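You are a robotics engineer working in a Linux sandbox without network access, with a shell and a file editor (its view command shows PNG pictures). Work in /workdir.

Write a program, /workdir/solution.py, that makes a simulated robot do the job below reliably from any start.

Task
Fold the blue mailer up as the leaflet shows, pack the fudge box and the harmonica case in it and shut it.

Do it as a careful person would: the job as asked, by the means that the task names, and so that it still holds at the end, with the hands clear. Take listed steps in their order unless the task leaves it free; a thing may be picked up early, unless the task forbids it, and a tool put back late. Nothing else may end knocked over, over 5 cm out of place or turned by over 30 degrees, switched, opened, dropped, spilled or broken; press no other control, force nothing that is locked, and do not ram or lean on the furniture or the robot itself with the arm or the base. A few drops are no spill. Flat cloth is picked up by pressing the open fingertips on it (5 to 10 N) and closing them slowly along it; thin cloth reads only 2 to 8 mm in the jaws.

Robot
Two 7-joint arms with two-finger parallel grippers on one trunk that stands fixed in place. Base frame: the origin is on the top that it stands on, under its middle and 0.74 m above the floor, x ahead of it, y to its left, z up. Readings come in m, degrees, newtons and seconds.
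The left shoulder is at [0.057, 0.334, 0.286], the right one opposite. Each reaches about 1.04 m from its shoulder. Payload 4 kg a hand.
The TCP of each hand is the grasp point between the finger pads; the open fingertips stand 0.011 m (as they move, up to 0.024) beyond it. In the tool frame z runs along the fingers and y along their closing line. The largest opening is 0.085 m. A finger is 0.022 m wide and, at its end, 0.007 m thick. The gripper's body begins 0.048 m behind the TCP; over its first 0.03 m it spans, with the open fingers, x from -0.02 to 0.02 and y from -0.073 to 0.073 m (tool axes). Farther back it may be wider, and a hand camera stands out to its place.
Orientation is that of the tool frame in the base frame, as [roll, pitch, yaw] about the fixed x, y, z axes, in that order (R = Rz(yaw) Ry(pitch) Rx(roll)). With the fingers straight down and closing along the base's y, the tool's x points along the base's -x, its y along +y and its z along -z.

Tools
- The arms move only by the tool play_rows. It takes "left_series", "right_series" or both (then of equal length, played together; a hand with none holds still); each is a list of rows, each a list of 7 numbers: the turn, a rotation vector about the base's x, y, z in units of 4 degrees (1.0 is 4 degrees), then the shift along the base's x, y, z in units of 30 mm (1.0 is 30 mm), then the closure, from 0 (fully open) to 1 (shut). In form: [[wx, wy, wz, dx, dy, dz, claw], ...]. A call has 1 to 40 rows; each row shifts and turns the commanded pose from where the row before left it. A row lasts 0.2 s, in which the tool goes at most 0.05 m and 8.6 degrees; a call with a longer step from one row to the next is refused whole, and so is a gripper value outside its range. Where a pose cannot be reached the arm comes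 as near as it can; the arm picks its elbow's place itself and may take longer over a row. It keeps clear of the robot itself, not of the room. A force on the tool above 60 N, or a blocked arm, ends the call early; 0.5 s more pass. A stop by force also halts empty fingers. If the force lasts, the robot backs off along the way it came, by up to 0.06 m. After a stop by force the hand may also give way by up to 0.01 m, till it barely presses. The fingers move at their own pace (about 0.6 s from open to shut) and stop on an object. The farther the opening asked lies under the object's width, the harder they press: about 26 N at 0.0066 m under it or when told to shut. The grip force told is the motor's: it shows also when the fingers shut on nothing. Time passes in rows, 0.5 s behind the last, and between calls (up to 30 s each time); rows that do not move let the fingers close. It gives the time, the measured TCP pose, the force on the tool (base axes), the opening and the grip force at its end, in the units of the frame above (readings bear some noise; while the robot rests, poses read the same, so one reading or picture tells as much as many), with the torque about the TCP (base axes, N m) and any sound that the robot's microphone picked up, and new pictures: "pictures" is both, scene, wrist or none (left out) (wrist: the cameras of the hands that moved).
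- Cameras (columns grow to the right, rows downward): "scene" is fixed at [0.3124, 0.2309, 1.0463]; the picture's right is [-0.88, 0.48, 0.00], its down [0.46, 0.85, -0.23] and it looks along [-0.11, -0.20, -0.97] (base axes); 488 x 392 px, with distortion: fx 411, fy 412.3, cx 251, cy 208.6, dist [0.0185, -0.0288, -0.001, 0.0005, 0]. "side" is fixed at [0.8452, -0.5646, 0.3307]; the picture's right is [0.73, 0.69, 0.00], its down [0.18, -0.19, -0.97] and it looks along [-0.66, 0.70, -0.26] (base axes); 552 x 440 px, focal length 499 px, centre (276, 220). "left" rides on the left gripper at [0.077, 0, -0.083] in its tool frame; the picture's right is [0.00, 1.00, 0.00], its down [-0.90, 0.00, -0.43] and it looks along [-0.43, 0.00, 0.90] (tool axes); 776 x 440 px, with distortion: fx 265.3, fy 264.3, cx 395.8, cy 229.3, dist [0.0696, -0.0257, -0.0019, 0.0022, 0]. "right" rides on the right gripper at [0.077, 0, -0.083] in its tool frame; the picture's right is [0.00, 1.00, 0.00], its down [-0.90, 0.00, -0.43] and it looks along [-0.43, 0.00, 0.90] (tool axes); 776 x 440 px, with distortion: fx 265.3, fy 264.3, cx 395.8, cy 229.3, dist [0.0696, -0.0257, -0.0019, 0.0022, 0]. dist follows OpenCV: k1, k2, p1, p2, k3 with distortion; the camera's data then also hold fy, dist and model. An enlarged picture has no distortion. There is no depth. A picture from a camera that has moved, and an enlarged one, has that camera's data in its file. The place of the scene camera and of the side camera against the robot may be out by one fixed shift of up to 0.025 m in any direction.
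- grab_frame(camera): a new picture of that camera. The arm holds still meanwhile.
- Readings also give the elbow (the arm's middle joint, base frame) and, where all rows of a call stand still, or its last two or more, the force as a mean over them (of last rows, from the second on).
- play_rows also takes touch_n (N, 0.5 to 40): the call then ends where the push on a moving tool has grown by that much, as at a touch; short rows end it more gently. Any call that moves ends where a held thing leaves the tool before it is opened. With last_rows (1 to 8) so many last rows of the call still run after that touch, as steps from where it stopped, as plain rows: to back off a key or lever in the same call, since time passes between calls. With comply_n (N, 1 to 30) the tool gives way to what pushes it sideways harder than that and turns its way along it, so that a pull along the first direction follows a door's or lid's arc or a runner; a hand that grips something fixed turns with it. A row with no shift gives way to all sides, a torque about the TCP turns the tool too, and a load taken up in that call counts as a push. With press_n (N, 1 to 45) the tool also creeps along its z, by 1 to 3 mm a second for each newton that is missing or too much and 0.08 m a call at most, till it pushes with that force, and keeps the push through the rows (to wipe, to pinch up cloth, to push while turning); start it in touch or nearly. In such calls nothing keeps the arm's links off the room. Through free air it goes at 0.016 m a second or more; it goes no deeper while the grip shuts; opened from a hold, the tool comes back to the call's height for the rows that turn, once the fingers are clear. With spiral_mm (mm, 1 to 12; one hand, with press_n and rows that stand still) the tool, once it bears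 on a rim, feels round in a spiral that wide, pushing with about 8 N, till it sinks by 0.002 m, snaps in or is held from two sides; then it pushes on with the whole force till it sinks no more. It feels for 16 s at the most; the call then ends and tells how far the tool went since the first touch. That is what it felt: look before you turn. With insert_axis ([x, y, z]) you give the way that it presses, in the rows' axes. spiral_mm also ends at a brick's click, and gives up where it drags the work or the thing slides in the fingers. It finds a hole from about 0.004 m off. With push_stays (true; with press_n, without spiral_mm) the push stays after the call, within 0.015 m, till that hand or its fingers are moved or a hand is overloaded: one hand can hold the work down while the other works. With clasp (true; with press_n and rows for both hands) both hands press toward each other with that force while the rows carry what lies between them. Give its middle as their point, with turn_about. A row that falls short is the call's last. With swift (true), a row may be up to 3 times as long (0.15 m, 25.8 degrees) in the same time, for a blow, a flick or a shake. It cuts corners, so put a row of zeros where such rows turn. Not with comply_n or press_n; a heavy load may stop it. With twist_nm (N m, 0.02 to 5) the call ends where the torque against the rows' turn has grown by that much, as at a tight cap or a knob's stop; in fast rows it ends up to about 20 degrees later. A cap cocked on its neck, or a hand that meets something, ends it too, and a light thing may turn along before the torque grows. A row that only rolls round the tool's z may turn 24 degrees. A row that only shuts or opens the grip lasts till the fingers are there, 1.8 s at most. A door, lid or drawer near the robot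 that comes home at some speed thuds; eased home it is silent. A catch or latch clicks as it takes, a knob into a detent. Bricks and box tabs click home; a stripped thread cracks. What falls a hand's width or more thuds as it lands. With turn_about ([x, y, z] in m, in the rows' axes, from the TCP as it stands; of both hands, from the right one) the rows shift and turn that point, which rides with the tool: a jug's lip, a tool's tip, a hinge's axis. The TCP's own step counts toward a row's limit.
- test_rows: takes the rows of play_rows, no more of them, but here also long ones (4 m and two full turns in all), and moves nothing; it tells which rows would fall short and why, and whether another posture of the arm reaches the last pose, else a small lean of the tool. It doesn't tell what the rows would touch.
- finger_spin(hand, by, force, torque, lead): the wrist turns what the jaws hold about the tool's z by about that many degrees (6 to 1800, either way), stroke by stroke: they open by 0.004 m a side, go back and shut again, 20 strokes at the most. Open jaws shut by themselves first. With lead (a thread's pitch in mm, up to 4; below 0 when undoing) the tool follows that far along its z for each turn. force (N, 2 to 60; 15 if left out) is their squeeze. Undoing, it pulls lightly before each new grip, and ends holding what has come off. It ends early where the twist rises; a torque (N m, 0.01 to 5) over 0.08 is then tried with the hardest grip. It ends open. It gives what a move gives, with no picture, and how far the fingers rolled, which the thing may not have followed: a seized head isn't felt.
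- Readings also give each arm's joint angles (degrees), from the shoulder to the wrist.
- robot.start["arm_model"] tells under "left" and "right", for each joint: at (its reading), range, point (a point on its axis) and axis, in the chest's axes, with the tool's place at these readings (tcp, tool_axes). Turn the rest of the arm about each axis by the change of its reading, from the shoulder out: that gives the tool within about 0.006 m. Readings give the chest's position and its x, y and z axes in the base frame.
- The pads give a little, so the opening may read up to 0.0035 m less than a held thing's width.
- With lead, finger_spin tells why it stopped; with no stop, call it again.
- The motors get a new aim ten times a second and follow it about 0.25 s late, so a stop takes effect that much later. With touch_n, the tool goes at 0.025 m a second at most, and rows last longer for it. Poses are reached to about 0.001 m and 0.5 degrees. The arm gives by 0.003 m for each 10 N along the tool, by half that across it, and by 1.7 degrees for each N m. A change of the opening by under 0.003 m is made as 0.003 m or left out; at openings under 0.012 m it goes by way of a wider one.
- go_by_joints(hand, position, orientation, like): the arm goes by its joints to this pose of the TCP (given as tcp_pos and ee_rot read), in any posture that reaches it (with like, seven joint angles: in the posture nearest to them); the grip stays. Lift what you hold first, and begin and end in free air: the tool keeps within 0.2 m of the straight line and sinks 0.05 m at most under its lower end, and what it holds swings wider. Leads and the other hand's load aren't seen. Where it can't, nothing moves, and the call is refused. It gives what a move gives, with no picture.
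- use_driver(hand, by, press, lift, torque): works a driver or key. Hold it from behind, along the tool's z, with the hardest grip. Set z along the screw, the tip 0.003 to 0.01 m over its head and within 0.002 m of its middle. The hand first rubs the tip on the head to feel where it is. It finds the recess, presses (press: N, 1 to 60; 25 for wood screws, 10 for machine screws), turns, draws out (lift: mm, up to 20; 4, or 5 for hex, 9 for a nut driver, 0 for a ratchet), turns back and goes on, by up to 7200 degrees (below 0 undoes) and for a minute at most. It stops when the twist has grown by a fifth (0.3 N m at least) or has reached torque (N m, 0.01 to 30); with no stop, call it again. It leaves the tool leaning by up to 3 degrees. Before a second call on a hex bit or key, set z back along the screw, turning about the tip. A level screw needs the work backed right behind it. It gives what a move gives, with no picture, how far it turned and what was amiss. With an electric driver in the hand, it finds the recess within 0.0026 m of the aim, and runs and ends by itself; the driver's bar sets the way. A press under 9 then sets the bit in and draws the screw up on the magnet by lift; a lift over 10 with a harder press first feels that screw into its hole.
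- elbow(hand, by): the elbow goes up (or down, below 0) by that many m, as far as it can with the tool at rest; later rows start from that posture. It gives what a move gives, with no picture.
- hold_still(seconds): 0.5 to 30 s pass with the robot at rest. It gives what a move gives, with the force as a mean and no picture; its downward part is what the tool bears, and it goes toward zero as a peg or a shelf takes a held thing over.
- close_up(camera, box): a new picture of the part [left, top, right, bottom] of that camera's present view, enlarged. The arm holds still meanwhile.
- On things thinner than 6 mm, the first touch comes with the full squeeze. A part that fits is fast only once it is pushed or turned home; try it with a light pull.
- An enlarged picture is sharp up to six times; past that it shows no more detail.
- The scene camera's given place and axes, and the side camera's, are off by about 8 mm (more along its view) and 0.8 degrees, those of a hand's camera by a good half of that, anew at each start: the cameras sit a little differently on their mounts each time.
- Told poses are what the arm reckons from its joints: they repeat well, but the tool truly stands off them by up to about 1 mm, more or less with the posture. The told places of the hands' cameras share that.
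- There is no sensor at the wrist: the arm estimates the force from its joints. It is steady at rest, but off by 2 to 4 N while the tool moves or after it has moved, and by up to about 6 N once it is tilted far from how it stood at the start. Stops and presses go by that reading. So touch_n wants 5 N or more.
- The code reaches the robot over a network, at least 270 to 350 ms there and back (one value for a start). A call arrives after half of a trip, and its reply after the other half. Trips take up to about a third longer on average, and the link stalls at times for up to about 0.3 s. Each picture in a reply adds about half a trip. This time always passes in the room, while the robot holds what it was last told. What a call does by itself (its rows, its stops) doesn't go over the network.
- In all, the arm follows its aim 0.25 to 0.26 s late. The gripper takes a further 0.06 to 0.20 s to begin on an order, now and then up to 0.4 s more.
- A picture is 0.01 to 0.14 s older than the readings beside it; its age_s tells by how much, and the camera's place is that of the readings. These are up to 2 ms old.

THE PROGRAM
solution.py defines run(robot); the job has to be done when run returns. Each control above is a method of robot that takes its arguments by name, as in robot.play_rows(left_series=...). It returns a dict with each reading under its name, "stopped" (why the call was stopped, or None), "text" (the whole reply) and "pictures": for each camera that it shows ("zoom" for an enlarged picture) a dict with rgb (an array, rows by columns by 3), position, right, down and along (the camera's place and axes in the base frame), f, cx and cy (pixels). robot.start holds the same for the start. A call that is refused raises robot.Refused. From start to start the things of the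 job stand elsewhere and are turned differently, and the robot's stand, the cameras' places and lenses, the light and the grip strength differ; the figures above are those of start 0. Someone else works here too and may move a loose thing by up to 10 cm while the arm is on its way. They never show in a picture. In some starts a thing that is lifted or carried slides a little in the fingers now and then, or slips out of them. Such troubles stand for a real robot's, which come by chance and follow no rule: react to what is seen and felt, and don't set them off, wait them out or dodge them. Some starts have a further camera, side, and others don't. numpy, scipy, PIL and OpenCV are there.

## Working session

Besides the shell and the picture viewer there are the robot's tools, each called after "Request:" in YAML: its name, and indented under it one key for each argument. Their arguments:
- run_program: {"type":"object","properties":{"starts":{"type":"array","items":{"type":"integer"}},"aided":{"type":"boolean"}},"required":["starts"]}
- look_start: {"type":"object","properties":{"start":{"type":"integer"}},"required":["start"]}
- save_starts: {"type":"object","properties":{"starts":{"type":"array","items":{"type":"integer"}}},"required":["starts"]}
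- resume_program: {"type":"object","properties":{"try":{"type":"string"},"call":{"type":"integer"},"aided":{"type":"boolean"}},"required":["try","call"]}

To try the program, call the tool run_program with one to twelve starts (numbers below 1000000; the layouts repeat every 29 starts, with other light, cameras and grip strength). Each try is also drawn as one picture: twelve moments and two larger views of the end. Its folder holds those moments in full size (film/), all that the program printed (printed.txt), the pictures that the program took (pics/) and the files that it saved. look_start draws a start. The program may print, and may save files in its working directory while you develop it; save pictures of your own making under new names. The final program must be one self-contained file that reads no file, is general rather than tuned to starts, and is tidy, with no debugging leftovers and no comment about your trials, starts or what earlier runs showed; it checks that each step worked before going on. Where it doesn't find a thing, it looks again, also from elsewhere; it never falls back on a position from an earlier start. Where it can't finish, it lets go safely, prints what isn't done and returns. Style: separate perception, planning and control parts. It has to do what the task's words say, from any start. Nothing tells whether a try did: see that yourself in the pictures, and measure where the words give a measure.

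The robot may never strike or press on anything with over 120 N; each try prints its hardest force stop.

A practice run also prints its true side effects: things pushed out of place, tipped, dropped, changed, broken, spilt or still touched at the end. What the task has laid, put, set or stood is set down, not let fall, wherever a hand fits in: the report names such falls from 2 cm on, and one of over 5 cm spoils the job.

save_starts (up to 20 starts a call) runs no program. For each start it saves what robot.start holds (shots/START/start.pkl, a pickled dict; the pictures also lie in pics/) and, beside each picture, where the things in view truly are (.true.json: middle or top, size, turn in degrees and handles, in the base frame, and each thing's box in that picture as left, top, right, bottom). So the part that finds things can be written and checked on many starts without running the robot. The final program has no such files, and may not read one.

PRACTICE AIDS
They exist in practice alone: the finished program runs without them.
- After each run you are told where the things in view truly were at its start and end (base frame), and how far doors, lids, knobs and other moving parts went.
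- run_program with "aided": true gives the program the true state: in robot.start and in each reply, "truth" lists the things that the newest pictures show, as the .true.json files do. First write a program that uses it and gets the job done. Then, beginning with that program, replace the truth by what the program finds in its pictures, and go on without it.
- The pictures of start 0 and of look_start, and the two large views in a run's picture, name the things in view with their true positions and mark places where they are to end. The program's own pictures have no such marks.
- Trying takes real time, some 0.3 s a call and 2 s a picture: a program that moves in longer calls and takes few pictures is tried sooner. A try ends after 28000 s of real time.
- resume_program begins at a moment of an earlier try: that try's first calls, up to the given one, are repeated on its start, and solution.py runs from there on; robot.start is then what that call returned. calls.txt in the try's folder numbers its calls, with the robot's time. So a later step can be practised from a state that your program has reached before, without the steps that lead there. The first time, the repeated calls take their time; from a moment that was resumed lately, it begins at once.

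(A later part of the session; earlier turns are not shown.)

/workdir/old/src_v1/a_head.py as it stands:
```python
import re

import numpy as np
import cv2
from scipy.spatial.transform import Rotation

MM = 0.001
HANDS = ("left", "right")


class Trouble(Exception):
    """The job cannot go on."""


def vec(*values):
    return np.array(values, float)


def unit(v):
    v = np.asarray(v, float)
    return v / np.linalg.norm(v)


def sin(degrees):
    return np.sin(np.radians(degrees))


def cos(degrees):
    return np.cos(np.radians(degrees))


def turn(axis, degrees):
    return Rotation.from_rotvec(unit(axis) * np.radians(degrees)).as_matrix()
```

Request:
run_program:
  starts: [2,11,15,24]
  aided: true

```text
start 2: the program ran to its end; ended at 39 s after 13 calls; force stops 0; side effects: none; picture: runs/046_start2/film.png
truly, at the start (base frame, m): blue mailer middle [0.226, 0.034, 0.002], turned 107.0 degrees; fudge box middle [0.174, -0.298, 0.011], turned -90.0 degrees; blue mailer inside top [0.222, 0.033, 0.003], turned 107.0 degrees; harmonica case middle [0.246, 0.406, 0.011], turned -93.0 degrees; blue mailer left front ear middle [0.339, -0.045, 0.002], turned to -0.0 degrees (shut 90.0, open 0.0); blue mailer left wall top middle [0.272, -0.116, 0.002], turned to 0.0 degrees (shut 90.0, open 0.0); blue mailer left outer wall middle [0.261, -0.082, 0.002], turned to -0.0 degrees (shut 90.0, open 0.0); blue mailer left inner wall middle [0.282, -0.15, 0.002], turned to 0.0 degrees (shut 90.0, open 0.0); blue mailer front wall middle [0.309, 0.059, 0.002], turned to 0.0 degrees (shut 90.0, open 0.0); blue mailer right front ear middle [0.276, 0.163, 0.002], turned to -0.0 degrees (shut 90.0, open 0.0); blue mailer left back ear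 middle [0.176, -0.095, 0.002], turned to 0.0 degrees (shut 90.0, open 0.0); blue mailer right inner wall middle [0.171, 0.218, 0.002], turned to 0.0 degrees (shut 90.0, open 0.0); blue mailer back wall middle [0.143, 0.009, 0.002], turned to -0.0 degrees (shut 90.0, open 0.0); blue mailer right wall top middle [0.181, 0.184, 0.002], turned to 0.0 degrees (shut 90.0, open 0.0); blue mailer right outer wall middle [0.191, 0.15, 0.002], turned to -0.0 degrees (shut 90.0, open 0.0); blue mailer left lid wing middle [0.091, -0.112, 0.002], turned to 0.0 degrees (shut 90.0, open 0.0)
truly, at the end (base frame, m): blue mailer middle [0.226, 0.034, 0.002], turned 107.0 degrees; fudge box middle [0.174, -0.298, 0.011], turned -90.0 degrees; blue mailer inside top [0.222, 0.033, 0.003], turned 107.0 degrees; harmonica case middle [0.246, 0.406, 0.011], turned -93.0 degrees; blue mailer left inner wall middle [0.282, -0.15, 0.002], turned to 0.0 degrees (shut 90.0, open 0.0); blue mailer right front ear middle [0.276, 0.163, 0.002], turned to -0.0 degrees (shut 90.0, open 0.0); blue mailer left wall top middle [0.272, -0.116, 0.002], turned to 0.0 degrees (shut 90.0, open 0.0); blue mailer left outer wall middle [0.261, -0.082, 0.002], turned to -0.0 degrees (shut 90.0, open 0.0); blue mailer right outer wall middle [0.191, 0.15, 0.002], turned to -0.0 degrees (shut 90.0, open 0.0); blue mailer front wall middle [0.309, 0.059, 0.002], turned to 0.0 degrees (shut 90.0, open 0.0); blue mailer right wall top middle [0.181, 0.184, 0.002], turned to 0.0 degrees (shut 90.0, open 0.0); blue mailer left back ear middle [0.176, -0.095, 0.002], turned to 0.0 degrees (shut 90.0, open 0.0); blue mailer left front ear middle [0.339, -0.045, 0.002], turned to -0.0 degrees (shut 90.0, open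 0.0); blue mailer right inner wall middle [0.171, 0.218, 0.002], turned to 0.0 degrees (shut 90.0, open 0.0); blue mailer right back ear middle [0.113, 0.114, 0.002], turned to 0.0 degrees (shut 90.0, open 0.0); blue mailer left lid wing middle [0.091, -0.112, 0.002], turned to 0.0 degrees (shut 90.0, open 0.0)
truly, parts that move: blue mailer left front ear turns from 90 (shut) to 0 (open) degrees: -0 at the start, -0 to -0 on the way, -0 at the end; blue mailer left wall top turns from 90 (shut) to 0 (open) degrees: 0 at the start, 0 to 0 on the way, 0 at the end; blue mailer left outer wall turns from 90 (shut) to 0 (open) degrees: -0 at the start, -0 to -0 on the way, -0 at the end; blue mailer left inner wall turns from 90 (shut) to 0 (open) degrees: 0 at the start, 0 to 0 on the way, 0 at the end; blue mailer front wall turns from 90 (shut) to 0 (open) degrees: 0 at the start, 0 to 0 on the way, 0 at the end; blue mailer right front ear turns from 90 (shut) to 0 (open) degrees: -0 at the start, -0 to -0 on the way, -0 at the end; blue mailer left back ear turns from 90 (shut) to 0 (open) degrees: 0 at the start, 0 to 0 on the way, 0 at the end; blue mailer right inner wall turns from 90 (shut) to 0 (open) degrees: 0 at the start, 0 to 0 on the way, 0 at the end

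start 11: the program ran to its end; ended at 38 s after 12 calls; force stops 0; side effects: none; picture: runs/046_start11/film.png
truly, at the start (base frame, m): blue mailer middle [0.164, 0.186, 0.002], turned 82.0 degrees; fudge box middle [0.012, -0.136, 0.011], turned 157.0 degrees; blue mailer inside top [0.16, 0.187, 0.003], turned 82.0 degrees; harmonica case middle [0.202, 0.479, 0.011], turned -42.0 degrees; blue mailer left front ear middle [0.233, 0.067, 0.002], turned to -0.0 degrees (shut 90.0, open 0.0); blue mailer front wall middle [0.249, 0.174, 0.002], turned to 0.0 degrees (shut 90.0, open 0.0); blue mailer left outer wall middle [0.147, 0.066, 0.002], turned to -0.0 degrees (shut 90.0, open 0.0); blue mailer left wall top middle [0.143, 0.031, 0.002], turned to 0.0 degrees (shut 90.0, open 0.0); blue mailer right front ear middle [0.263, 0.282, 0.002], turned to -0.0 degrees (shut 90.0, open 0.0); blue mailer left inner wall middle [0.138, -0.004, 0.002], turned to 0.0 degrees (shut 90.0, open 0.0); blue mailer left back ear middle [0.065, 0.09, 0.002], turned to 0.0 degrees (shut 90.0, open 0.0); blue mailer right outer wall middle [0.18, 0.306, 0.002], turned to -0.0 degrees (shut 90.0, open 0.0)
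truly, at the end (base frame, m): blue mailer middle [0.164, 0.186, 0.002], turned 82.0 degrees; fudge box middle [0.012, -0.136, 0.011], turned 157.0 degrees; blue mailer inside top [0.16, 0.187, 0.003], turned 82.0 degrees; harmonica case middle [0.202, 0.479, 0.011], turned -42.0 degrees; blue mailer front wall middle [0.249, 0.174, 0.002], turned to 0.0 degrees (shut 90.0, open 0.0); blue mailer left front ear middle [0.233, 0.067, 0.002], turned to -0.0 degrees (shut 90.0, open 0.0); blue mailer right front ear middle [0.263, 0.282, 0.002], turned to -0.0 degrees (shut 90.0, open 0.0); blue mailer left outer wall middle [0.147, 0.066, 0.002], turned to -0.0 degrees (shut 90.0, open 0.0); blue mailer left wall top middle [0.143, 0.031, 0.002], turned to 0.0 degrees (shut 90.0, open 0.0); blue mailer right outer wall middle [0.18, 0.306, 0.002], turned to -0.0 degrees (shut 90.0, open 0.0); blue mailer left inner wall middle [0.138, -0.004, 0.002], turned to 0.0 degrees (shut 90.0, open 0.0); blue mailer back wall middle [0.078, 0.198, 0.002], turned to -0.0 degrees (shut 90.0, open 0.0); blue mailer left back ear middle [0.065, 0.09, 0.002], turned to 0.0 degrees (shut 90.0, open 0.0); blue mailer right wall top middle [0.185, 0.342, 0.002], turned to 0.0 degrees (shut 90.0, open 0.0); blue mailer right back ear middle [0.094, 0.305, 0.002], turned to 0.0 degrees (shut 90.0, open 0.0); blue mailer right inner wall middle [0.19, 0.376, 0.002], turned to 0.0 degrees (shut 90.0, open 0.0)
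truly, parts that move: blue mailer left front ear turns from 90 (shut) to 0 (open) degrees: -0 at the start, -0 to -0 on the way, -0 at the end; blue mailer front wall turns from 90 (shut) to 0 (open) degrees: 0 at the start, 0 to 0 on the way, 0 at the end; blue mailer left outer wall turns from 90 (shut) to 0 (open) degrees: -0 at the start, -0 to -0 on the way, -0 at the end; blue mailer left wall top turns from 90 (shut) to 0 (open) degrees: 0 at the start, 0 to 0 on the way, 0 at the end; blue mailer right front ear turns from 90 (shut) to 0 (open) degrees: -0 at the start, -0 to -0 on the way, -0 at the end; blue mailer left inner wall turns from 90 (shut) to 0 (open) degrees: 0 at the start, 0 to 0 on the way, 0 at the end; blue mailer left back ear turns from 90 (shut) to 0 (open) degrees: 0 at the start, 0 to 0 on the way, 0 at the end; blue mailer right outer wall turns from 90 (shut) to 0 (open) degrees: -0 at the start, -0 to -0 on the way, -0 at the end

start 15: the program ran to its end; ended at 38 s after 13 calls; force stops 0; side effects: none; picture: runs/046_start15/film.png
truly, at the start (base frame, m): blue mailer middle [0.167, -0.111, 0.002], turned 81.0 degrees; fudge box middle [0.181, -0.385, 0.011], turned -15.0 degrees; blue mailer inside top [0.163, -0.111, 0.003], turned 81.0 degrees; harmonica case middle [0.008, 0.172, 0.011], turned 94.0 degrees; blue mailer right front ear middle [0.268, -0.017, 0.002], turned to -0.0 degrees (shut 90.0, open 0.0); blue mailer front wall middle [0.252, -0.125, 0.002], turned to 0.0 degrees (shut 90.0, open 0.0); blue mailer right outer wall middle [0.186, 0.008, 0.002], turned to -0.0 degrees (shut 90.0, open 0.0); blue mailer right wall top middle [0.192, 0.043, 0.002], turned to 0.0 degrees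 (shut 90.0, open 0.0); blue mailer right inner wall middle [0.197, 0.078, 0.002], turned to 0.0 degrees (shut 90.0, open 0.0); blue mailer left front ear middle [0.234, -0.232, 0.002], turned to -0.0 degrees (shut 90.0, open 0.0); blue mailer right back ear middle [0.1, 0.009, 0.002], turned to 0.0 degrees (shut 90.0, open 0.0); blue mailer left outer wall middle [0.148, -0.231, 0.002], turned to -0.0 degrees (shut 90.0, open 0.0); blue mailer back wall middle [0.082, -0.098, 0.002], turned to -0.0 degrees (shut 90.0, open 0.0); blue mailer left wall top middle [0.143, -0.266, 0.002], turned to 0.0 degrees (shut 90.0, open 0.0); peg middle [0.226, -0.69, 0.008], turned 178.0 degrees; blue mailer left inner wall middle [0.137, -0.301, 0.002], turned to 0.0 degrees (shut 90.0, open 0.0)
truly, at the end (base frame, m): blue mailer middle [0.167, -0.111, 0.002], turned 81.0 degrees; fudge box middle [0.181, -0.385, 0.011], turned -15.0 degrees; blue mailer inside top [0.163, -0.111, 0.003], turned 81.0 degrees; harmonica case middle [0.008, 0.172, 0.011], turned 94.0 degrees; blue mailer front wall middle [0.252, -0.125, 0.002], turned to 0.0 degrees (shut 90.0, open 0.0); blue mailer right inner wall middle [0.197, 0.078, 0.002], turned to 0.0 degrees (shut 90.0, open 0.0); blue mailer left front ear middle [0.234, -0.232, 0.002], turned to -0.0 degrees (shut 90.0, open 0.0); blue mailer right front ear middle [0.268, -0.017, 0.002], turned to -0.0 degrees (shut 90.0, open 0.0); blue mailer right wall top middle [0.192, 0.043, 0.002], turned to 0.0 degrees (shut 90.0, open 0.0); blue mailer left outer wall middle [0.148, -0.231, 0.002], turned to -0.0 degrees (shut 90.0, open 0.0); blue mailer right outer wall middle [0.186, 0.008, 0.002], turned to -0.0 degrees (shut 90.0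, open 0.0); blue mailer left wall top middle [0.143, -0.266, 0.002], turned to 0.0 degrees (shut 90.0, open 0.0); blue mailer back wall middle [0.082, -0.098, 0.002], turned to -0.0 degrees (shut 90.0, open 0.0); blue mailer left inner wall middle [0.137, -0.301, 0.002], turned to 0.0 degrees (shut 90.0, open 0.0); blue mailer left back ear middle [0.066, -0.206, 0.002], turned to 0.0 degrees (shut 90.0, open 0.0); blue mailer right back ear middle [0.1, 0.009, 0.002], turned to 0.0 degrees (shut 90.0, open 0.0)
truly, parts that move: blue mailer right front ear turns from 90 (shut) to 0 (open) degrees: -0 at the start, -0 to -0 on the way, -0 at the end; blue mailer front wall turns from 90 (shut) to 0 (open) degrees: 0 at the start, 0 to 0 on the way, 0 at the end; blue mailer right outer wall turns from 90 (shut) to 0 (open) degrees: -0 at the start, -0 to -0 on the way, -0 at the end; blue mailer right wall top turns from 90 (shut) to 0 (open) degrees: 0 at the start, 0 to 0 on the way, 0 at the end; blue mailer right inner wall turns from 90 (shut) to 0 (open) degrees: 0 at the start, 0 to 0 on the way, 0 at the end; blue mailer left front ear turns from 90 (shut) to 0 (open) degrees: -0 at the start, -0 to -0 on the way, -0 at the end; blue mailer right back ear turns from 90 (shut) to 0 (open) degrees: 0 at the start, 0 to 0 on the way, 0 at the end; blue mailer left outer wall turns from 90 (shut) to 0 (open) degrees: -0 at the start, -0 to -0 on the way, -0 at the end

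start 24: the program ran to its end; ended at 41 s after 13 calls; force stops 0; side effects: none; picture: runs/046_start24/film.png
truly, at the start (base frame, m): blue mailer middle [0.218, -0.027, 0.002], turned 125.0 degrees; fudge box middle [0.258, -0.375, 0.011], turned -7.0 degrees; blue mailer inside top [0.215, -0.029, 0.003], turned 125.0 degrees; harmonica case middle [0.317, 0.238, 0.011], turned -92.0 degrees; blue mailer front wall middle [0.289, 0.022, 0.002], turned to 0.0 degrees (shut 90.0, open 0.0); blue mailer left front ear middle [0.35, -0.068, 0.002], turned to -0.0 degrees (shut 90.0, open 0.0); blue mailer right front ear middle [0.227, 0.111, 0.002], turned to -0.0 degrees (shut 90.0, open 0.0); blue mailer left inner wall middle [0.327, -0.185, 0.002], turned to 0.0 degrees (shut 90.0, open 0.0); blue mailer left wall top middle [0.307, -0.156, 0.002], turned to 0.0 degrees (shut 90.0, open 0.0); blue mailer left outer wall middle [0.287, -0.127, 0.002], turned to -0.0 degrees (shut 90.0, open 0.0); blue mailer right outer wall middle [0.15, 0.072, 0.002], turned to -0.0 degrees (shut 90.0, open 0.0); blue mailer right wall top middle [0.129, 0.102, 0.002], turned to 0.0 degrees (shut 90.0, open 0.0); blue mailer right inner wall middle [0.109, 0.131, 0.002], turned to 0.0 degrees (shut 90.0, open 0.0); blue mailer left back ear middle [0.21, -0.165, 0.002], turned to 0.0 degrees (shut 90.0, open 0.0); blue mailer back wall middle [0.147, -0.076, 0.002], turned to -0.0 degrees (shut 90.0, open 0.0)
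truly, at the end (base frame, m): blue mailer middle [0.218, -0.027, 0.002], turned 125.0 degrees; fudge box middle [0.258, -0.375, 0.011], turned -7.0 degrees; blue mailer inside top [0.215, -0.029, 0.003], turned 125.0 degrees; harmonica case middle [0.317, 0.238, 0.011], turned -92.0 degrees; blue mailer left outer wall middle [0.287, -0.127, 0.002], turned to -0.0 degrees (shut 90.0, open 0.0); blue mailer left wall top middle [0.307, -0.156, 0.002], turned to 0.0 degrees (shut 90.0, open 0.0); blue mailer right front ear middle [0.227, 0.111, 0.002], turned to -0.0 degrees (shut 90.0, open 0.0); blue mailer left back ear middle [0.21, -0.165, 0.002], turned to 0.0 degrees (shut 90.0, open 0.0); blue mailer left inner wall middle [0.327, -0.185, 0.002], turned to 0.0 degrees (shut 90.0, open 0.0); blue mailer left front ear middle [0.35, -0.068, 0.002], turned to -0.0 degrees (shut 90.0, open 0.0); blue mailer front wall middle [0.289, 0.022, 0.002], turned to 0.0 degrees (shut 90.0, open 0.0); blue mailer right outer wall middle [0.15, 0.072, 0.002], turned to -0.0 degrees (shut 90.0, open 0.0); blue mailer back wall middle [0.147, -0.076, 0.002], turned to -0.0 degrees (shut 90.0, open 0.0); blue mailer right wall top middle [0.129, 0.102, 0.002], turned to 0.0 degrees (shut 90.0, open 0.0); blue mailer left lid wing middle [0.135, -0.208, 0.002], turned to 0.0 degrees (shut 90.0, open 0.0); blue mailer right inner wall middle [0.109, 0.131, 0.002], turned to 0.0 degrees (shut 90.0, open 0.0)
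truly, parts that move: blue mailer front wall turns from 90 (shut) to 0 (open) degrees: 0 at the start, 0 to 0 on the way, 0 at the end; blue mailer left front ear turns from 90 (shut) to 0 (open) degrees: -0 at the start, -0 to -0 on the way, -0 at the end; blue mailer right front ear turns from 90 (shut) to 0 (open) degrees: -0 at the start, -0 to -0 on the way, -0 at the end; blue mailer left inner wall turns from 90 (shut) to 0 (open) degrees: 0 at the start, 0 to 0 on the way, 0 at the end; blue mailer left wall top turns from 90 (shut) to 0 (open) degrees: 0 at the start, 0 to 0 on the way, 0 at the end; blue mailer left outer wall turns from 90 (shut) to 0 (open) degrees: -0 at the start, -0 to -0 on the way, -0 at the end; blue mailer right outer wall turns from 90 (shut) to 0 (open) degrees: -0 at the start, -0 to -0 on the way, -0 at the end; blue mailer right wall top turns from 90 (shut) to 0 (open) degrees: 0 at the start, 0 to 0 on the way, 0 at the end
```

```bash
cd /workdir; for s in 2 11 15 24; do echo == $s; cat runs/046_start$s/log.txt | cut -c1-400 | head -60; cat runs/046_start$s/printed.txt | head; done
```

```text
== 2
== 0 laying the blank ready #0 t=0
  #4 view1 left M=226,34,2/107/0 
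  #5 view2 right M=226,34,2/107/0 
  #7 view3 left M=226,34,2/107/0 
  #8 view4 right M=226,34,2/107/0 
     fit (230.7,35.6,107.1) share 0.65 err(4.7,1.6,0.1)
     fit (228.0,34.1,106.2) share 0.98 err(2.0,0.1,-0.8)
     fudge (-109.7,98.3,85.0) err(-283.7,396.3,-5.0) v1:0.16(-135.1,76.6,163.0) v2:0.06 v3:0.16(-109.7,98.3,85.0) v4:0.02
     fudge (173.0,-297.0,89.0) err(-1.0,1.0,-1.0) v1:0.12(358.6,-117.6,115.0) v2:0.17(173.0,-297.0,89.0) v3:0.05 v4:0.17(172.0,-297.0,89.0)
     harmo (251.7,399.2,85.0) err(5.7,-6.8,-2.0) v1:0.40(251.7,399.2,85.0) v2:0.31(252.5,374.8,99.0) v3:0.27(251.0,402.3,86.0) v4:0.01
     harmo None v1:0.02 v2:0.05 v3:0.02 v4:0.06
     edge 0.37487614559361304 mounts {'left': [-3.2, 0.2, -1.3, -1.0, -7.4, 13.2], 'right': [-1.2, -2.9, -7.3, -1.3, -4.1, 15.8]} q [[37, -3, -5, 121, 0, 62, 49], [37, -3, -4, 121, 0, 62, 48]]
PRINT Trouble in laying the blank ready: the fudge box cannot be reached
PRINT Not done: laying the blank ready, lifting the front wall, creasing the back wall.
== end #13 t=39 M=226,34,2/107/0  {'fudge box': [0.174, -0.298, 0.011], 'harmonica case': [0.246, 0.406, 0.011]}
== 11
== 0 laying the blank ready #0 t=0
  #4 view1 left M=164,186,2/82/0 
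  #5 view2 right M=164,186,2/82/0 
  #7 view3 left M=164,186,2/82/0 
  #8 view4 right M=164,186,2/82/0 
     fit (163.8,185.6,81.9) share 0.36 err(-0.2,-0.4,-0.1)
     fit (163.8,185.9,83.1) share 0.98 err(-0.2,-0.1,1.1)
     fudge (68.0,54.0,133.0) err(56.0,190.0,-24.0) v1:0.14(-131.5,167.4,70.0) v2:0.18(66.8,45.5,146.0) v3:0.19(68.0,54.0,133.0) v4:0.04
     fudge (11.9,-137.3,158.0) err(-0.1,-1.3,1.0) v1:0.12(23.0,-145.7,5.0) v2:0.36(17.3,-137.5,158.0) v3:0.17(59.2,54.2,150.0) v4:0.45(11.9,-137.3,158.0)
     harmo (197.4,475.3,140.0) err(-4.6,-3.7,2.0) v1:0.39(197.4,475.3,140.0) v2:0.06 v3:0.34(197.5,474.0,139.0) v4:0.01
     harmo None v1:0.02 v2:0.07 v3:0.03 v4:0.08
     edge 0.324258581882651 mounts {'left': [0.4, 0.9, -10.4, 9.7, 2.6, -21.6], 'right': [7.2, -0.1, -3.9, 5.1, 8.0, -15.5]} q [[18, -3, -22, 120, -1, 62, 50], [41, -3, -2, 121, 0, 62, 48]]
PRINT Trouble in laying the blank ready: there is no room for the fudge box
PRINT Not done: laying the blank ready, lifting the front wall, creasing the back wall.
== end #12 t=38 M=164,186,2/82/0  {'fudge box': [0.012, -0.136, 0.011], 'harmonica case': [0.202, 0.479, 0.011]}
== 15
== 0 laying the blank ready #0 t=0
  #4 view1 left M=167,-111,2/81/0 
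  #5 view2 right M=167,-111,2/81/0 
  #7 view3 left M=167,-111,2/81/0 
  #8 view4 right M=167,-111,2/81/0 
     fit (167.8,-110.1,80.8) share 0.63 err(0.8,0.9,-0.2)
     fit (166.6,-110.5,80.8) share 0.94 err(-0.4,0.5,-0.2)
     fudge None v1:0.12(294.2,44.5,125.0) v2:0.11(311.2,-89.4,60.0) v3:0.08 v4:0.03
     fudge (178.9,-384.1,165.0) err(-2.1,0.9,0.0) v1:0.12(294.5,44.4,125.0) v2:0.18(178.9,-384.1,165.0) v3:0.06 v4:0.16(178.4,-381.9,165.0)
     harmo (10.2,172.5,94.0) err(2.2,0.5,0.0) v1:0.29(13.1,173.8,94.0) v2:0.31(14.4,170.9,93.0) v3:0.36(10.2,172.5,94.0) v4:0.02
     harmo None v1:0.02 v2:0.03 v3:0.02 v4:0.06
     edge 0.3240756035114647 mounts {'left': [1.6, -0.5, -1.0, 0.4, 4.6, 10.6], 'right': [2.2, 1.4, 5.3, -4.0, 5.9, 6.8]} q [[37, -3, -4, 120, 0, 63, 49], [32, -3, -9, 120, 0, 62, 49]]
PRINT Trouble in laying the blank ready: the harmonica case cannot be reached
PRINT Not done: laying the blank ready, lifting the front wall, creasing the back wall.
== end #13 t=37 M=167,-111,2/81/0  {'fudge box': [0.181, -0.385, 0.011], 'harmonica case': [0.008, 0.172, 0.011]}
== 24
== 0 laying the blank ready #0 t=0
  #4 view1 left M=218,-27,2/125/0 
  #5 view2 right M=218,-27,2/125/0 
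  #7 view3 left M=218,-27,2/125/0 
  #8 view4 right M=218,-27,2/125/0 
     fit (216.5,-24.5,124.3) share 0.44 err(-1.5,2.5,-0.7)
     fit (218.1,-27.8,124.1) share 0.98 err(0.1,-0.8,-0.9)
     fudge (-119.1,88.4,158.0) err(-377.1,463.4,-15.0) v1:0.20(-119.1,88.4,158.0) v2:0.12(61.6,79.6,121.0) v3:0.13(56.3,92.8,122.0) v4:0.02
     fudge (254.4,-375.2,173.0) err(-3.6,-0.2,0.0) v1:0.11(56.4,85.8,150.0) v2:0.23(254.4,-375.2,173.0) v3:0.11(52.5,84.3,153.0) v4:0.21(254.4,-375.2,173.0)
     harmo (316.0,233.0,88.0) err(-1.0,-5.0,0.0) v1:0.31(318.0,234.0,88.0) v2:0.35(319.3,230.2,86.0) v3:0.49(316.0,233.0,88.0) v4:0.02
     harmo None v1:0.03 v2:0.03 v3:0.03 v4:0.04
     edge 0.3734710060002219 mounts {'left': [-0.9, 2.1, -3.3, 2.3, -4.4, -0.1], 'right': [-1.1, 3.3, 5.0, -7.0, 9.0, 12.3]} q [[25, -3, -15, 120, -1, 63, 50], [46, -3, 4, 121, 0, 63, 48]]
PRINT Trouble in laying the blank ready: the fudge box cannot be reached
PRINT Not done: laying the blank ready, lifting the front wall, creasing the back wall.
== end #13 t=41 M=218,-27,2/125/0  {'fudge box': [0.258, -0.375, 0.011], 'harmonica case': [0.317, 0.238, 0.011]}
```

```bash
cd /workdir; cat src/a_head.py src/b_perception.py
```

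```text
"""Folds the blue mailer, packs the fudge box and the harmonica case in it and shuts it.

Places on the table are (x, y, yaw) in m and degrees. Points of the mailer are in mm in its own frame:
x along the front wall, y from the middle of the base toward the lid, z up.
"""
import itertools
import re
from collections import namedtuple

import cv2
import numpy as np
from scipy.optimize import least_squares
from scipy.spatial.distance import cdist
from scipy.spatial.transform import Rotation

MM = 0.001


class Trouble(Exception):
    """A step did not work."""


def require(condition, complaint):
    if not condition:
        raise Trouble(complaint)


def vec(*values):
    return np.array(values, float)


def unit(v):
    return np.asarray(v, float) / np.linalg.norm(v)


def sin(degrees):
    return np.sin(np.radians(degrees))


def cos(degrees):
    return np.cos(np.radians(degrees))


def wrap(degrees):
    return (degrees + 180) % 360 - 180


def bearing(v):
    return np.degrees(np.arctan2(v[1], v[0]))


def compass(degrees):
    return vec(cos(degrees), sin(degrees), 0)


def turn(axis, degrees):
    return Rotation.from_rotvec(unit(axis) * np.radians(degrees)).as_matrix()


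def level_grid(xs, ys, z):
    x, y = np.meshgrid(xs, ys, indexing="ij")
    return np.stack([x, y, np.full(x.shape, z)], -1).astype(float)


FRONT, BACK, OUT, IN, UP = vec(0, -1, 0), vec(0, 1, 0), vec(1, 0, 0), vec(-1, 0, 0), vec(0, 0, 1)


def on_table(place, points):
    """Points of a thing (mm, its own frame) in the base frame."""
    return np.asarray(points, float) @ turn(UP, place[2]).T * MM + vec(place[0], place[1], 0)


def is_near(place, other, distance, angle):
    return np.hypot(*(place[:2] - other[:2])) <= distance and abs(wrap(place[2] - other[2])) <= angle


# ================================================================================================ the things
# Sizes in mm. `colour` weighs red, green and blue so that the item's top stands out from all around it.
Item = namedtuple("Item", "name length width height colour")
FUDGE = Item("fudge box", 115, 50, 21, (0, 2, -1))
HARMONICA = Item("harmonica case", 110, 36, 21, (1, -1, 0))
ITEMS = (FUDGE, HARMONICA)

CARD = 3.0
FRONT_OUTLINE = [(11, -118.5), (85, -118.5), (85, -116), (110, -114), (134, -101), (134, -62), (129, -57)]
FLAP_OUTLINE = [(134, -54.5), (153.3, -54.5), (153.3, -50.5), (160, -50.5), (223.5, -47.5),
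                (223.5, 47.5), (160, 50.5), (153.3, 50.5), (153.3, 54.5), (134, 54.5)]
BACK_OUTLINE = [(129, 57), (134, 62), (134, 101), (110, 114), (85, 116), (86, 123), (100, 131), (114, 141), (124, 153),
                (132, 167), (132, 197), (77, 215), (77, 222.5), (71, 222.5), (71, 262), (66, 274), (54, 280), (0, 280)]
HALF_BLANK = FRONT_OUTLINE + FLAP_OUTLINE + BACK_OUTLINE
BLANK = np.array([(x, y, CARD) for x, y in HALF_BLANK] + [(-x, y, CARD) for x, y in HALF_BLANK[::-1]])
BOX = vec((-89.7, -56, 0), (89.7, 56, 67))      # opposite corners of the folded box
LID_HINGE, LID_DEPTH = vec(55.5, 67), 103


# ================================================================================================ the robot
HANDS = ("left", "right")
OTHER = {"left": "right", "right": "left"}
SIGN = {"left": 1, "right": -1}
SHOULDER = {"left": vec(0.057, 0.334, 0.286), "right": vec(0.057, -0.334, 0.286)}
MAX_OPENING = 0.085
STIFFNESS = 3200.0      # N/m along the tool


def tip_reach(opening):
    """How far the fingertips stand beyond the TCP at this opening."""
    return -0.033 + np.sqrt(0.0575 ** 2 - (opening / 2 - 0.0055) ** 2)


def rod(start, end, radius):
    """A rod as a row of balls (x, y, z, radius)."""
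    count = int(np.linalg.norm(np.subtract(end, start)) / radius * 1.5) + 2
    return np.column_stack([np.linspace(start, end, count), np.full(count, radius)])


# The arms' columns, and the post of the scene camera between them.
STAND = np.vstack([rod(SHOULDER[hand] * (1, 1, 0), SHOULDER[hand], 0.048) for hand in HANDS]
                  + [rod((0, 0, 0.03), (0, 0, 0.05), 0.05), rod((0, 0, 0.05), (-0.13, 0, 0.7), 0.028)])


class Pose:
    """A waypoint of one hand: TCP, tool axes, opening, the speed (m/s) on the way to it and a pause (s) at it."""

    def __init__(self, p, axes, opening, speed=0.2, pause=0.0):
        self.p, self.axes, self.opening, self.speed, self.pause = np.asarray(p, float), axes, opening, speed, pause

    def shifted(self, by=0.0, **changes):
        return Pose(**{"p": self.p + by, "axes": self.axes, "opening": self.opening, "speed": self.speed, **changes})

    def at_height(self, z, **changes):
        """The same pose with the lowest corner of the fingertips at height z."""
        along_x, along_y, along_z = self.axes[2]
        lowest = self.p[2] + along_z * tip_reach(self.opening) - abs(along_x) * 0.011 - abs(along_y) * (self.opening / 2 + 0.007)
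        return self.shifted(UP * (z - lowest), **changes)

    def wrist(self):
        return self.p - 0.29 * self.axes[:, 2]

    def roll(self, hand):
        """Where the hand's camera points, seen from the shoulder. The last joint ends near 180 degrees."""
        return wrap(bearing(self.axes[:, 0]) - bearing(self.wrist() - SHOULDER[hand]))

    def balls(self):
        """The room that the hand and its wrist take."""
        half, tip = self.opening / 2, tip_reach(self.opening)
        half_hand = [(0, half + 0.004, tip - 0.01, 0.012), (0, half + 0.006, tip - 0.03, 0.014), (0, half + 0.02, -0.035, 0.017),
                     (0, 0.055, -0.08, 0.018), (0.05, 0.025, -0.165, 0.028)]
        balls = np.vstack([half_hand, np.multiply(half_hand, (1, -1, 1, 1)), (0.08, 0, -0.095, 0.025), (0, 0, -0.075, 0.035),
                           rod((0, 0, -0.12), (0, 0, -0.29), 0.048)])
        return np.column_stack([self.p + balls[:, :3] @ self.axes.T, balls[:, 3]])

    def fingers(self):
        """The corners of the solids that hide part of this hand's own picture."""
        half, tip = self.opening / 2, tip_reach(self.opening)
        pad = itertools.product((-0.014, 0.014), (half - 0.003, half + 0.012), (tip + 0.003, tip - 0.04))
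        links = [(x, y, z) for x in (-0.023, 0.023)
                 for y, z in ((half - 0.003, tip - 0.033), (half + 0.036, tip - 0.04), (0.076, -0.06), (0, -0.06))]
        return [self.p + (solid * vec(1, sign, 1)) @ self.axes.T for solid in (np.array(list(pad)), np.array(links)) for sign in (1, -1)]


# ================================================================================================ perception
MOUNT_SPREAD = vec(0.003, 0.003, 0.004, 0.006, 0.006, 0.006)    # how far a hand's camera may sit off (m, rad)
BALL = np.array([unit(v) for v in itertools.product((-1, 0, 1), repeat=3) if any(v)])


def is_blue(rgb):
    red, green, blue = np.moveaxis(rgb + 2, -1, 0)
    return (blue > 1.65 * red) & (blue > 1.2 * green) & (blue > 22)


class View:
    """One picture with its camera's model. `mount` corrects the told place of the camera.
    Where the `hidden` solids stand in the picture, it reads NaN."""

    def __init__(self, camera, picture, mount, hidden=()):
        self.camera, self.picture, self.mount = camera, picture, mount
        self.position = np.array(picture["position"], float)
        self.axes = np.array([picture["right"], picture["down"], picture["along"]], float)
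        self.rgb = cv2.GaussianBlur(np.asarray(picture["rgb"], np.float32), (0, 0), 0.6)
        self.rgb[self.cover(hidden)] = np.nan

    def project(self, points, mount=None):
        mount = self.mount if mount is None else mount
        local = (points - self.position) @ self.axes.T @ Rotation.from_rotvec(mount[3:]).as_matrix() + mount[:3]
        depth = np.maximum(local[..., 2], 1e-3)
        x, y = local[..., 0] / depth, local[..., 1] / depth
        k1, k2, p1, p2, k3 = self.picture.get("dist", (0, 0, 0, 0, 0))
        square = np.minimum(x * x + y * y, 3.2)
        gain = 1 + k1 * square + k2 * square ** 2 + k3 * square ** 3
        near_x, near_y = np.clip(x, -2, 2), np.clip(y, -2, 2)
        x = x * gain + 2 * p1 * near_x * near_y + p2 * (square + 2 * near_x ** 2)
        y = y * gain + 2 * p2 * near_x * near_y + p1 * (square + 2 * near_y ** 2)
        f = self.picture["f"]
        return np.stack([self.picture["cx"] + f * x, self.picture["cy"] + self.picture.get("fy", f) * y], -1)

    def cover(self, solids):
        """Which pixels the convex solids (arrays of corners) cover."""
        mask = np.zeros(self.rgb.shape[:2], np.uint8)
        for corners in solids:
            if np.min((corners - self.position) @ self.axes[2]) > 0.01:
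                cv2.fillConvexPoly(mask, cv2.convexHull(np.round(self.project(corners)).astype(np.int32)), 1)
        return mask > 0

    def pixels(self, uv):
        """Colours at a two-dimensional array of picture points; NaN where nothing is seen."""
        uv = np.clip(uv, -10, 1e4).astype(np.float32)
        return cv2.remap(self.rgb, uv[..., 0], uv[..., 1], cv2.INTER_LINEAR, borderValue=(np.nan,) * 3)

    def colours(self, points):
        return self.pixels(self.project(points))

    def blue_share(self, points):
        """The share of the lines of sight through these points that end on blue card."""
        colours = self.colours(points)
        return is_blue(colours).sum() / max(np.isfinite(colours[..., 0]).sum(), 1)

    def blue_edges(self, edges, reach):
        """Looks across each expected edge (point, direction, outward direction) for where the blue ends.
        Returns which were found, the picture points and the edges' normals there."""
        points, tangents, outward = edges
        uv = self.project(points)
        along = self.project(points + tangents * MM) - uv
        across = self.project(points + outward * MM) - uv
        normals = np.stack([along[:, 1], -along[:, 0]], -1) / (np.linalg.norm(along, axis=1, keepdims=True) + 1e-9)
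        normals *= np.sign(np.sum(normals * across, 1, keepdims=True))
        limit = 1.5 + reach * self.picture["f"] / np.linalg.norm(points - self.position, axis=1)
        span = int(min(limit.max(), 90)) + 5
        offsets = np.arange(-span, span + 1)
        colours = self.pixels(uv[:, None] + offsets[:, None] * normals[:, None])
        blue, level = is_blue(colours), colours[..., 2] - colours[..., 0]
        fall = level[:, 2:-4] - level[:, 4:-2]
        fits = blue[:, :-6] & ~blue[:, 6:] & np.isfinite(level[:, 6:] + fall) & (np.abs(offsets[3:-3]) <= limit[:, None])
        score = np.where(fits, fall, 0)
        best = np.clip(score.argmax(1), 1, score.shape[1] - 2)
        before, peak, after = (np.nan_to_num(fall[np.arange(len(uv)), best + k]) for k in (-1, 0, 1))
        shift = np.clip(0.5 * (after - before) / np.maximum(2 * peak - before - after, 1e-3), -0.5, 0.5)
        return score.max(1) > 6, uv + (offsets[3:-3][best] + shift)[:, None] * normals, normals


def edge_samples(lines, spacing=5.0):
    """Points along straight edges (start, end, outward direction; mm), with each edge's two directions."""
    rows = []
    for start, end, outward in lines:
        length = np.linalg.norm(end - start)
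        for distance in np.arange(3 + (length - 6) % spacing / 2, length - 2.99, spacing):
            rows.append((start + (end - start) * distance / length, (end - start) / length, outward))
    return np.moveaxis(np.array(rows), 1, 0)


def flat_edges(outline, signs=(1, -1)):
    """The edges of card that lies flat. The outline runs counter-clockwise for x > 0; sign -1 mirrors it."""
    return edge_samples([(vec(s * x0, y0, CARD), vec(s * x1, y1, CARD), unit((s * (y1 - y0), x0 - x1, 0)))
                         for (x0, y0), (x1, y1) in zip(outline, outline[1:]) for s in signs])


def box_edges(view, place):
    """The edges of the folded box that make its outline in this view."""
    eye = (view.position - vec(place[0], place[1], 0)) @ turn(UP, place[2]) / MM
    faces = [(axis, end) for axis in range(3) for end in (0, 1)]
    normal = {(axis, end): np.eye(3)[axis] * (2 * end - 1) for axis, end in faces}
    in_view = {face: (eye - BOX[face[1]]) @ normal[face] > 0 for face in faces}
    lines = []
    for first, second in itertools.combinations(faces, 2):
        if first[0] != second[0] and in_view[first] != in_view[second]:
            ends = BOX.copy()
            for axis, end in (first, second):
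                ends[:, axis] = BOX[end, axis]
            lines.append((*ends, unit(normal[first] + normal[second])))
    return edge_samples(lines)


def fit_place(sights, place, reach=0.015, calibrate=False):
    """Moves the mailer till its edges lie on those in the pictures; `sights` pairs views with edges.
    With `calibrate` the cameras' mounts are fitted too. Returns the place and the share of the edges that agree."""
    mounts = {view.camera: view.mount for view, _ in sights} if calibrate else {}
    state = np.concatenate([place, *mounts.values()])
    prior = np.concatenate([place, np.zeros(6 * len(mounts))])
    spread = np.concatenate([vec(0.05, 0.05, 20)] + [MOUNT_SPREAD] * len(mounts))

    def placed(edges, place):
        return on_table(place, edges[0]), *(edges[1:] @ turn(UP, place[2]).T)

    def misfits(state, found):
        tried = dict(zip(mounts, state[3:].reshape(-1, 6)))
        return np.concatenate([np.sum((view.project(on_table(state, edges[0][seen]), tried.get(view.camera)) - uv[seen]) * normals[seen], 1)
                               for (view, edges), (seen, uv, normals) in zip(sights, found)])

    for reach in np.geomspace(reach, 0.002, 5):
        found = [view.blue_edges(placed(edges, state), reach) for view, edges in sights]
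        if sum(seen.sum() for seen, _, _ in found) < 12:
            return state[:3], 0.0
        state = least_squares(lambda s: np.concatenate([misfits(s, found), (s - prior) / spread]), state,
                              loss="cauchy", f_scale=max(0.7, 200 * reach), x_scale=spread).x
        for mount, fitted in zip(mounts.values(), state[3:].reshape(-1, 6)):
            mount[:] = fitted
    in_view = sum(np.isfinite(view.colours(on_table(state, edges[:1]))[..., 0]).sum() for view, edges in sights)
    return state[:3], float(np.sum(np.abs(misfits(state, found)) < 1.5) / max(in_view, 30))


def search_blank(views, step=0.005):
    """The rough place of the flat blank: where its shape covers most blue and has least blue around it."""
    xs, ys = np.arange(-0.25, 0.7, step), np.arange(-0.7, 0.7, step)
    colours = np.array([view.colours(level_grid(xs, ys, CARD * MM)) for view in views])
    evidence = np.where(is_blue(colours).any(0), 1.0, np.where(np.isfinite(colours[..., 0]).any(0), -0.6, 0))
    half = int(0.31 / step)
    evidence = np.pad(evidence.astype(np.float32), half)
    best = (-np.inf, None)
    for yaw in range(-180, 180, 3):
        corners = np.round((on_table((0, 0, yaw), BLANK)[:, 1::-1] / step + half) * 8).astype(np.int32)
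        inside = cv2.fillPoly(np.zeros((2 * half + 1,) * 2, np.float32), [corners], 1, shift=3)
        score = cv2.matchTemplate(evidence, 2 * inside - cv2.dilate(inside, np.ones((7, 7))), cv2.TM_CCORR)
        i, j = np.unravel_index(score.argmax(), score.shape)
        if score[i, j] > best[0]:
            best = (score[i, j], vec(xs[i], ys[j], yaw))
    return best[1]


def table_edge(views):
    """How far ahead the table ends: where its hue gives way to that of the floor."""
    xs = np.arange(0.12, 0.6, 0.001)
    colours = np.concatenate([view.colours(level_grid(xs, np.arange(-0.4, 0.4, 0.004), 0.0)) for view in views], axis=1)
    colours[is_blue(colours)] = np.nan
    hue = np.ma.median(np.ma.masked_invalid(np.log((colours[..., 0] + 5) / (colours[..., 2] + 5))), axis=1).filled(np.nan)
    rise = np.nan_to_num(hue[8:] - hue[:-8])
    first = np.flatnonzero(rise > 0.15)
    if not len(first):
        return xs[-1]
    near = slice(first[0], first[0] + 12)
    return float(np.average(xs[4:-4][near], weights=np.maximum(rise[near], 0)))


def search_top(view, item, z, centre, radius, yaws, step):
    """The best rectangle of the item's size and colour at height z.
    Returns its place and how much it stands out from its surroundings."""
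    length, width = round(item.length * MM / step), round(item.width * MM / step)
    band, count = max(2, round(0.003 / step)), int(radius / step)
    us = (np.arange(-count - band, count + band + length) - (length - 1) / 2) * step
    vs = (np.arange(-count - band, count + band + width) - (width - 1) / 2) * step
    best = (vec(*centre, 0), -np.inf)
    for yaw in yaws:
        axes = turn(UP, yaw)
        colours = view.colours(level_grid(us, vs, 0.0) @ axes.T + vec(*centre, z))
        seen = np.isfinite(colours[..., 0])
        sums = [cv2.integral(np.where(seen, layer, 0).astype(float)) for layer in (colours @ vec(*item.colour), colours.mean(-1), seen)]

        def means(u0, u1, v0, v1):
            size = (u1 - u0) * (v1 - v0)
            u0, u1, v0, v1 = (slice(band + k, band + k + 2 * count + 1) for k in (u0, u1, v0, v1))
            tint, light, area = (s[u1, v1] - s[u0, v1] - s[u1, v0] + s[u0, v0] for s in sums)
            return np.where(area > 0.4 * size, [tint, light] / np.maximum(area, 1), np.nan)

        tint, light = means(0, length, 0, width)
        rims = (means(0, band, 0, width), means(length - band, length, 0, width),
                means(0, length, 0, band), means(0, length, width - band, width))
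        around = (means(-band, 0, 0, width), means(length, length + band, 0, width),
                  means(0, length, -band, 0), means(0, length, width, width + band))
        steps = np.nan_to_num([((rim[0] + tint) / 2 - out[0]) / (light + 25) for rim, out in zip(rims, around)], nan=-1.0)
        score = (steps.min(0) + 0.5 * np.minimum(steps, 0.6).mean(0)) / 1.5
        i, j = np.unravel_index(score.argmax(), score.shape)
        if score[i, j] > best[1]:
            x, y, _ = axes @ vec(i - count, j - count, 0) * step
            best = (vec(centre[0] + x, centre[1] + y, yaw), score[i, j])
    return best


def find_item(views, item, centre, radius, level=0.0):
    """Where the item lies flat on something `level` mm high, or None."""
    z = (level + item.height) * MM
    found = []
    for view in views:
        rough, _ = search_top(view, item, z, centre, radius, range(0, 180, 6), 0.003)
        found.append(search_top(view, item, z, rough[:2], 0.008, rough[2] + np.arange(-6, 6.1, 1), 0.001))
    place, contrast = max(found, key=lambda pair: pair[1])
    return place if contrast > 0.14 else None


def stray_blue(view, place):
    """How much blue card is seen around the folded box, as a share of the box's own area in the picture."""
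    def cover(margin):
        return view.cover([on_table(place, list(itertools.product(*(BOX + margin * vec((-1, -1, 0), (1, 1, 1))).T)))])

    return (is_blue(view.rgb) & cover(50) & ~cover(5)).sum() / max(cover(0).sum(), 1)


class Eyes:
    """Takes pictures and marks the robot's own parts in them."""

    def __init__(self, robot, hands):
        self.robot, self.hands = robot, hands
        self.mounts = {camera: np.zeros(6) for camera in HANDS + ("scene",)}

    def view(self, camera):
        picture = self.robot.grab_frame(camera=camera)["pictures"][camera]
        balls, hidden = [STAND], []
        for hand in HANDS:
            pose, elbow = self.hands.measured(hand), self.hands.elbow(hand)
            balls += [rod(SHOULDER[hand], elbow, 0.05), rod(elbow, pose.wrist(), 0.05)]
            if hand == camera:
                hidden += pose.fingers()
            else:
                balls.append(pose.balls() + vec(0, 0, 0, 0.005))
        hidden += [ball[:3] + BALL * ball[3] for ball in np.vstack(balls)]
        return View(camera, picture, self.mounts[camera], hidden)
```

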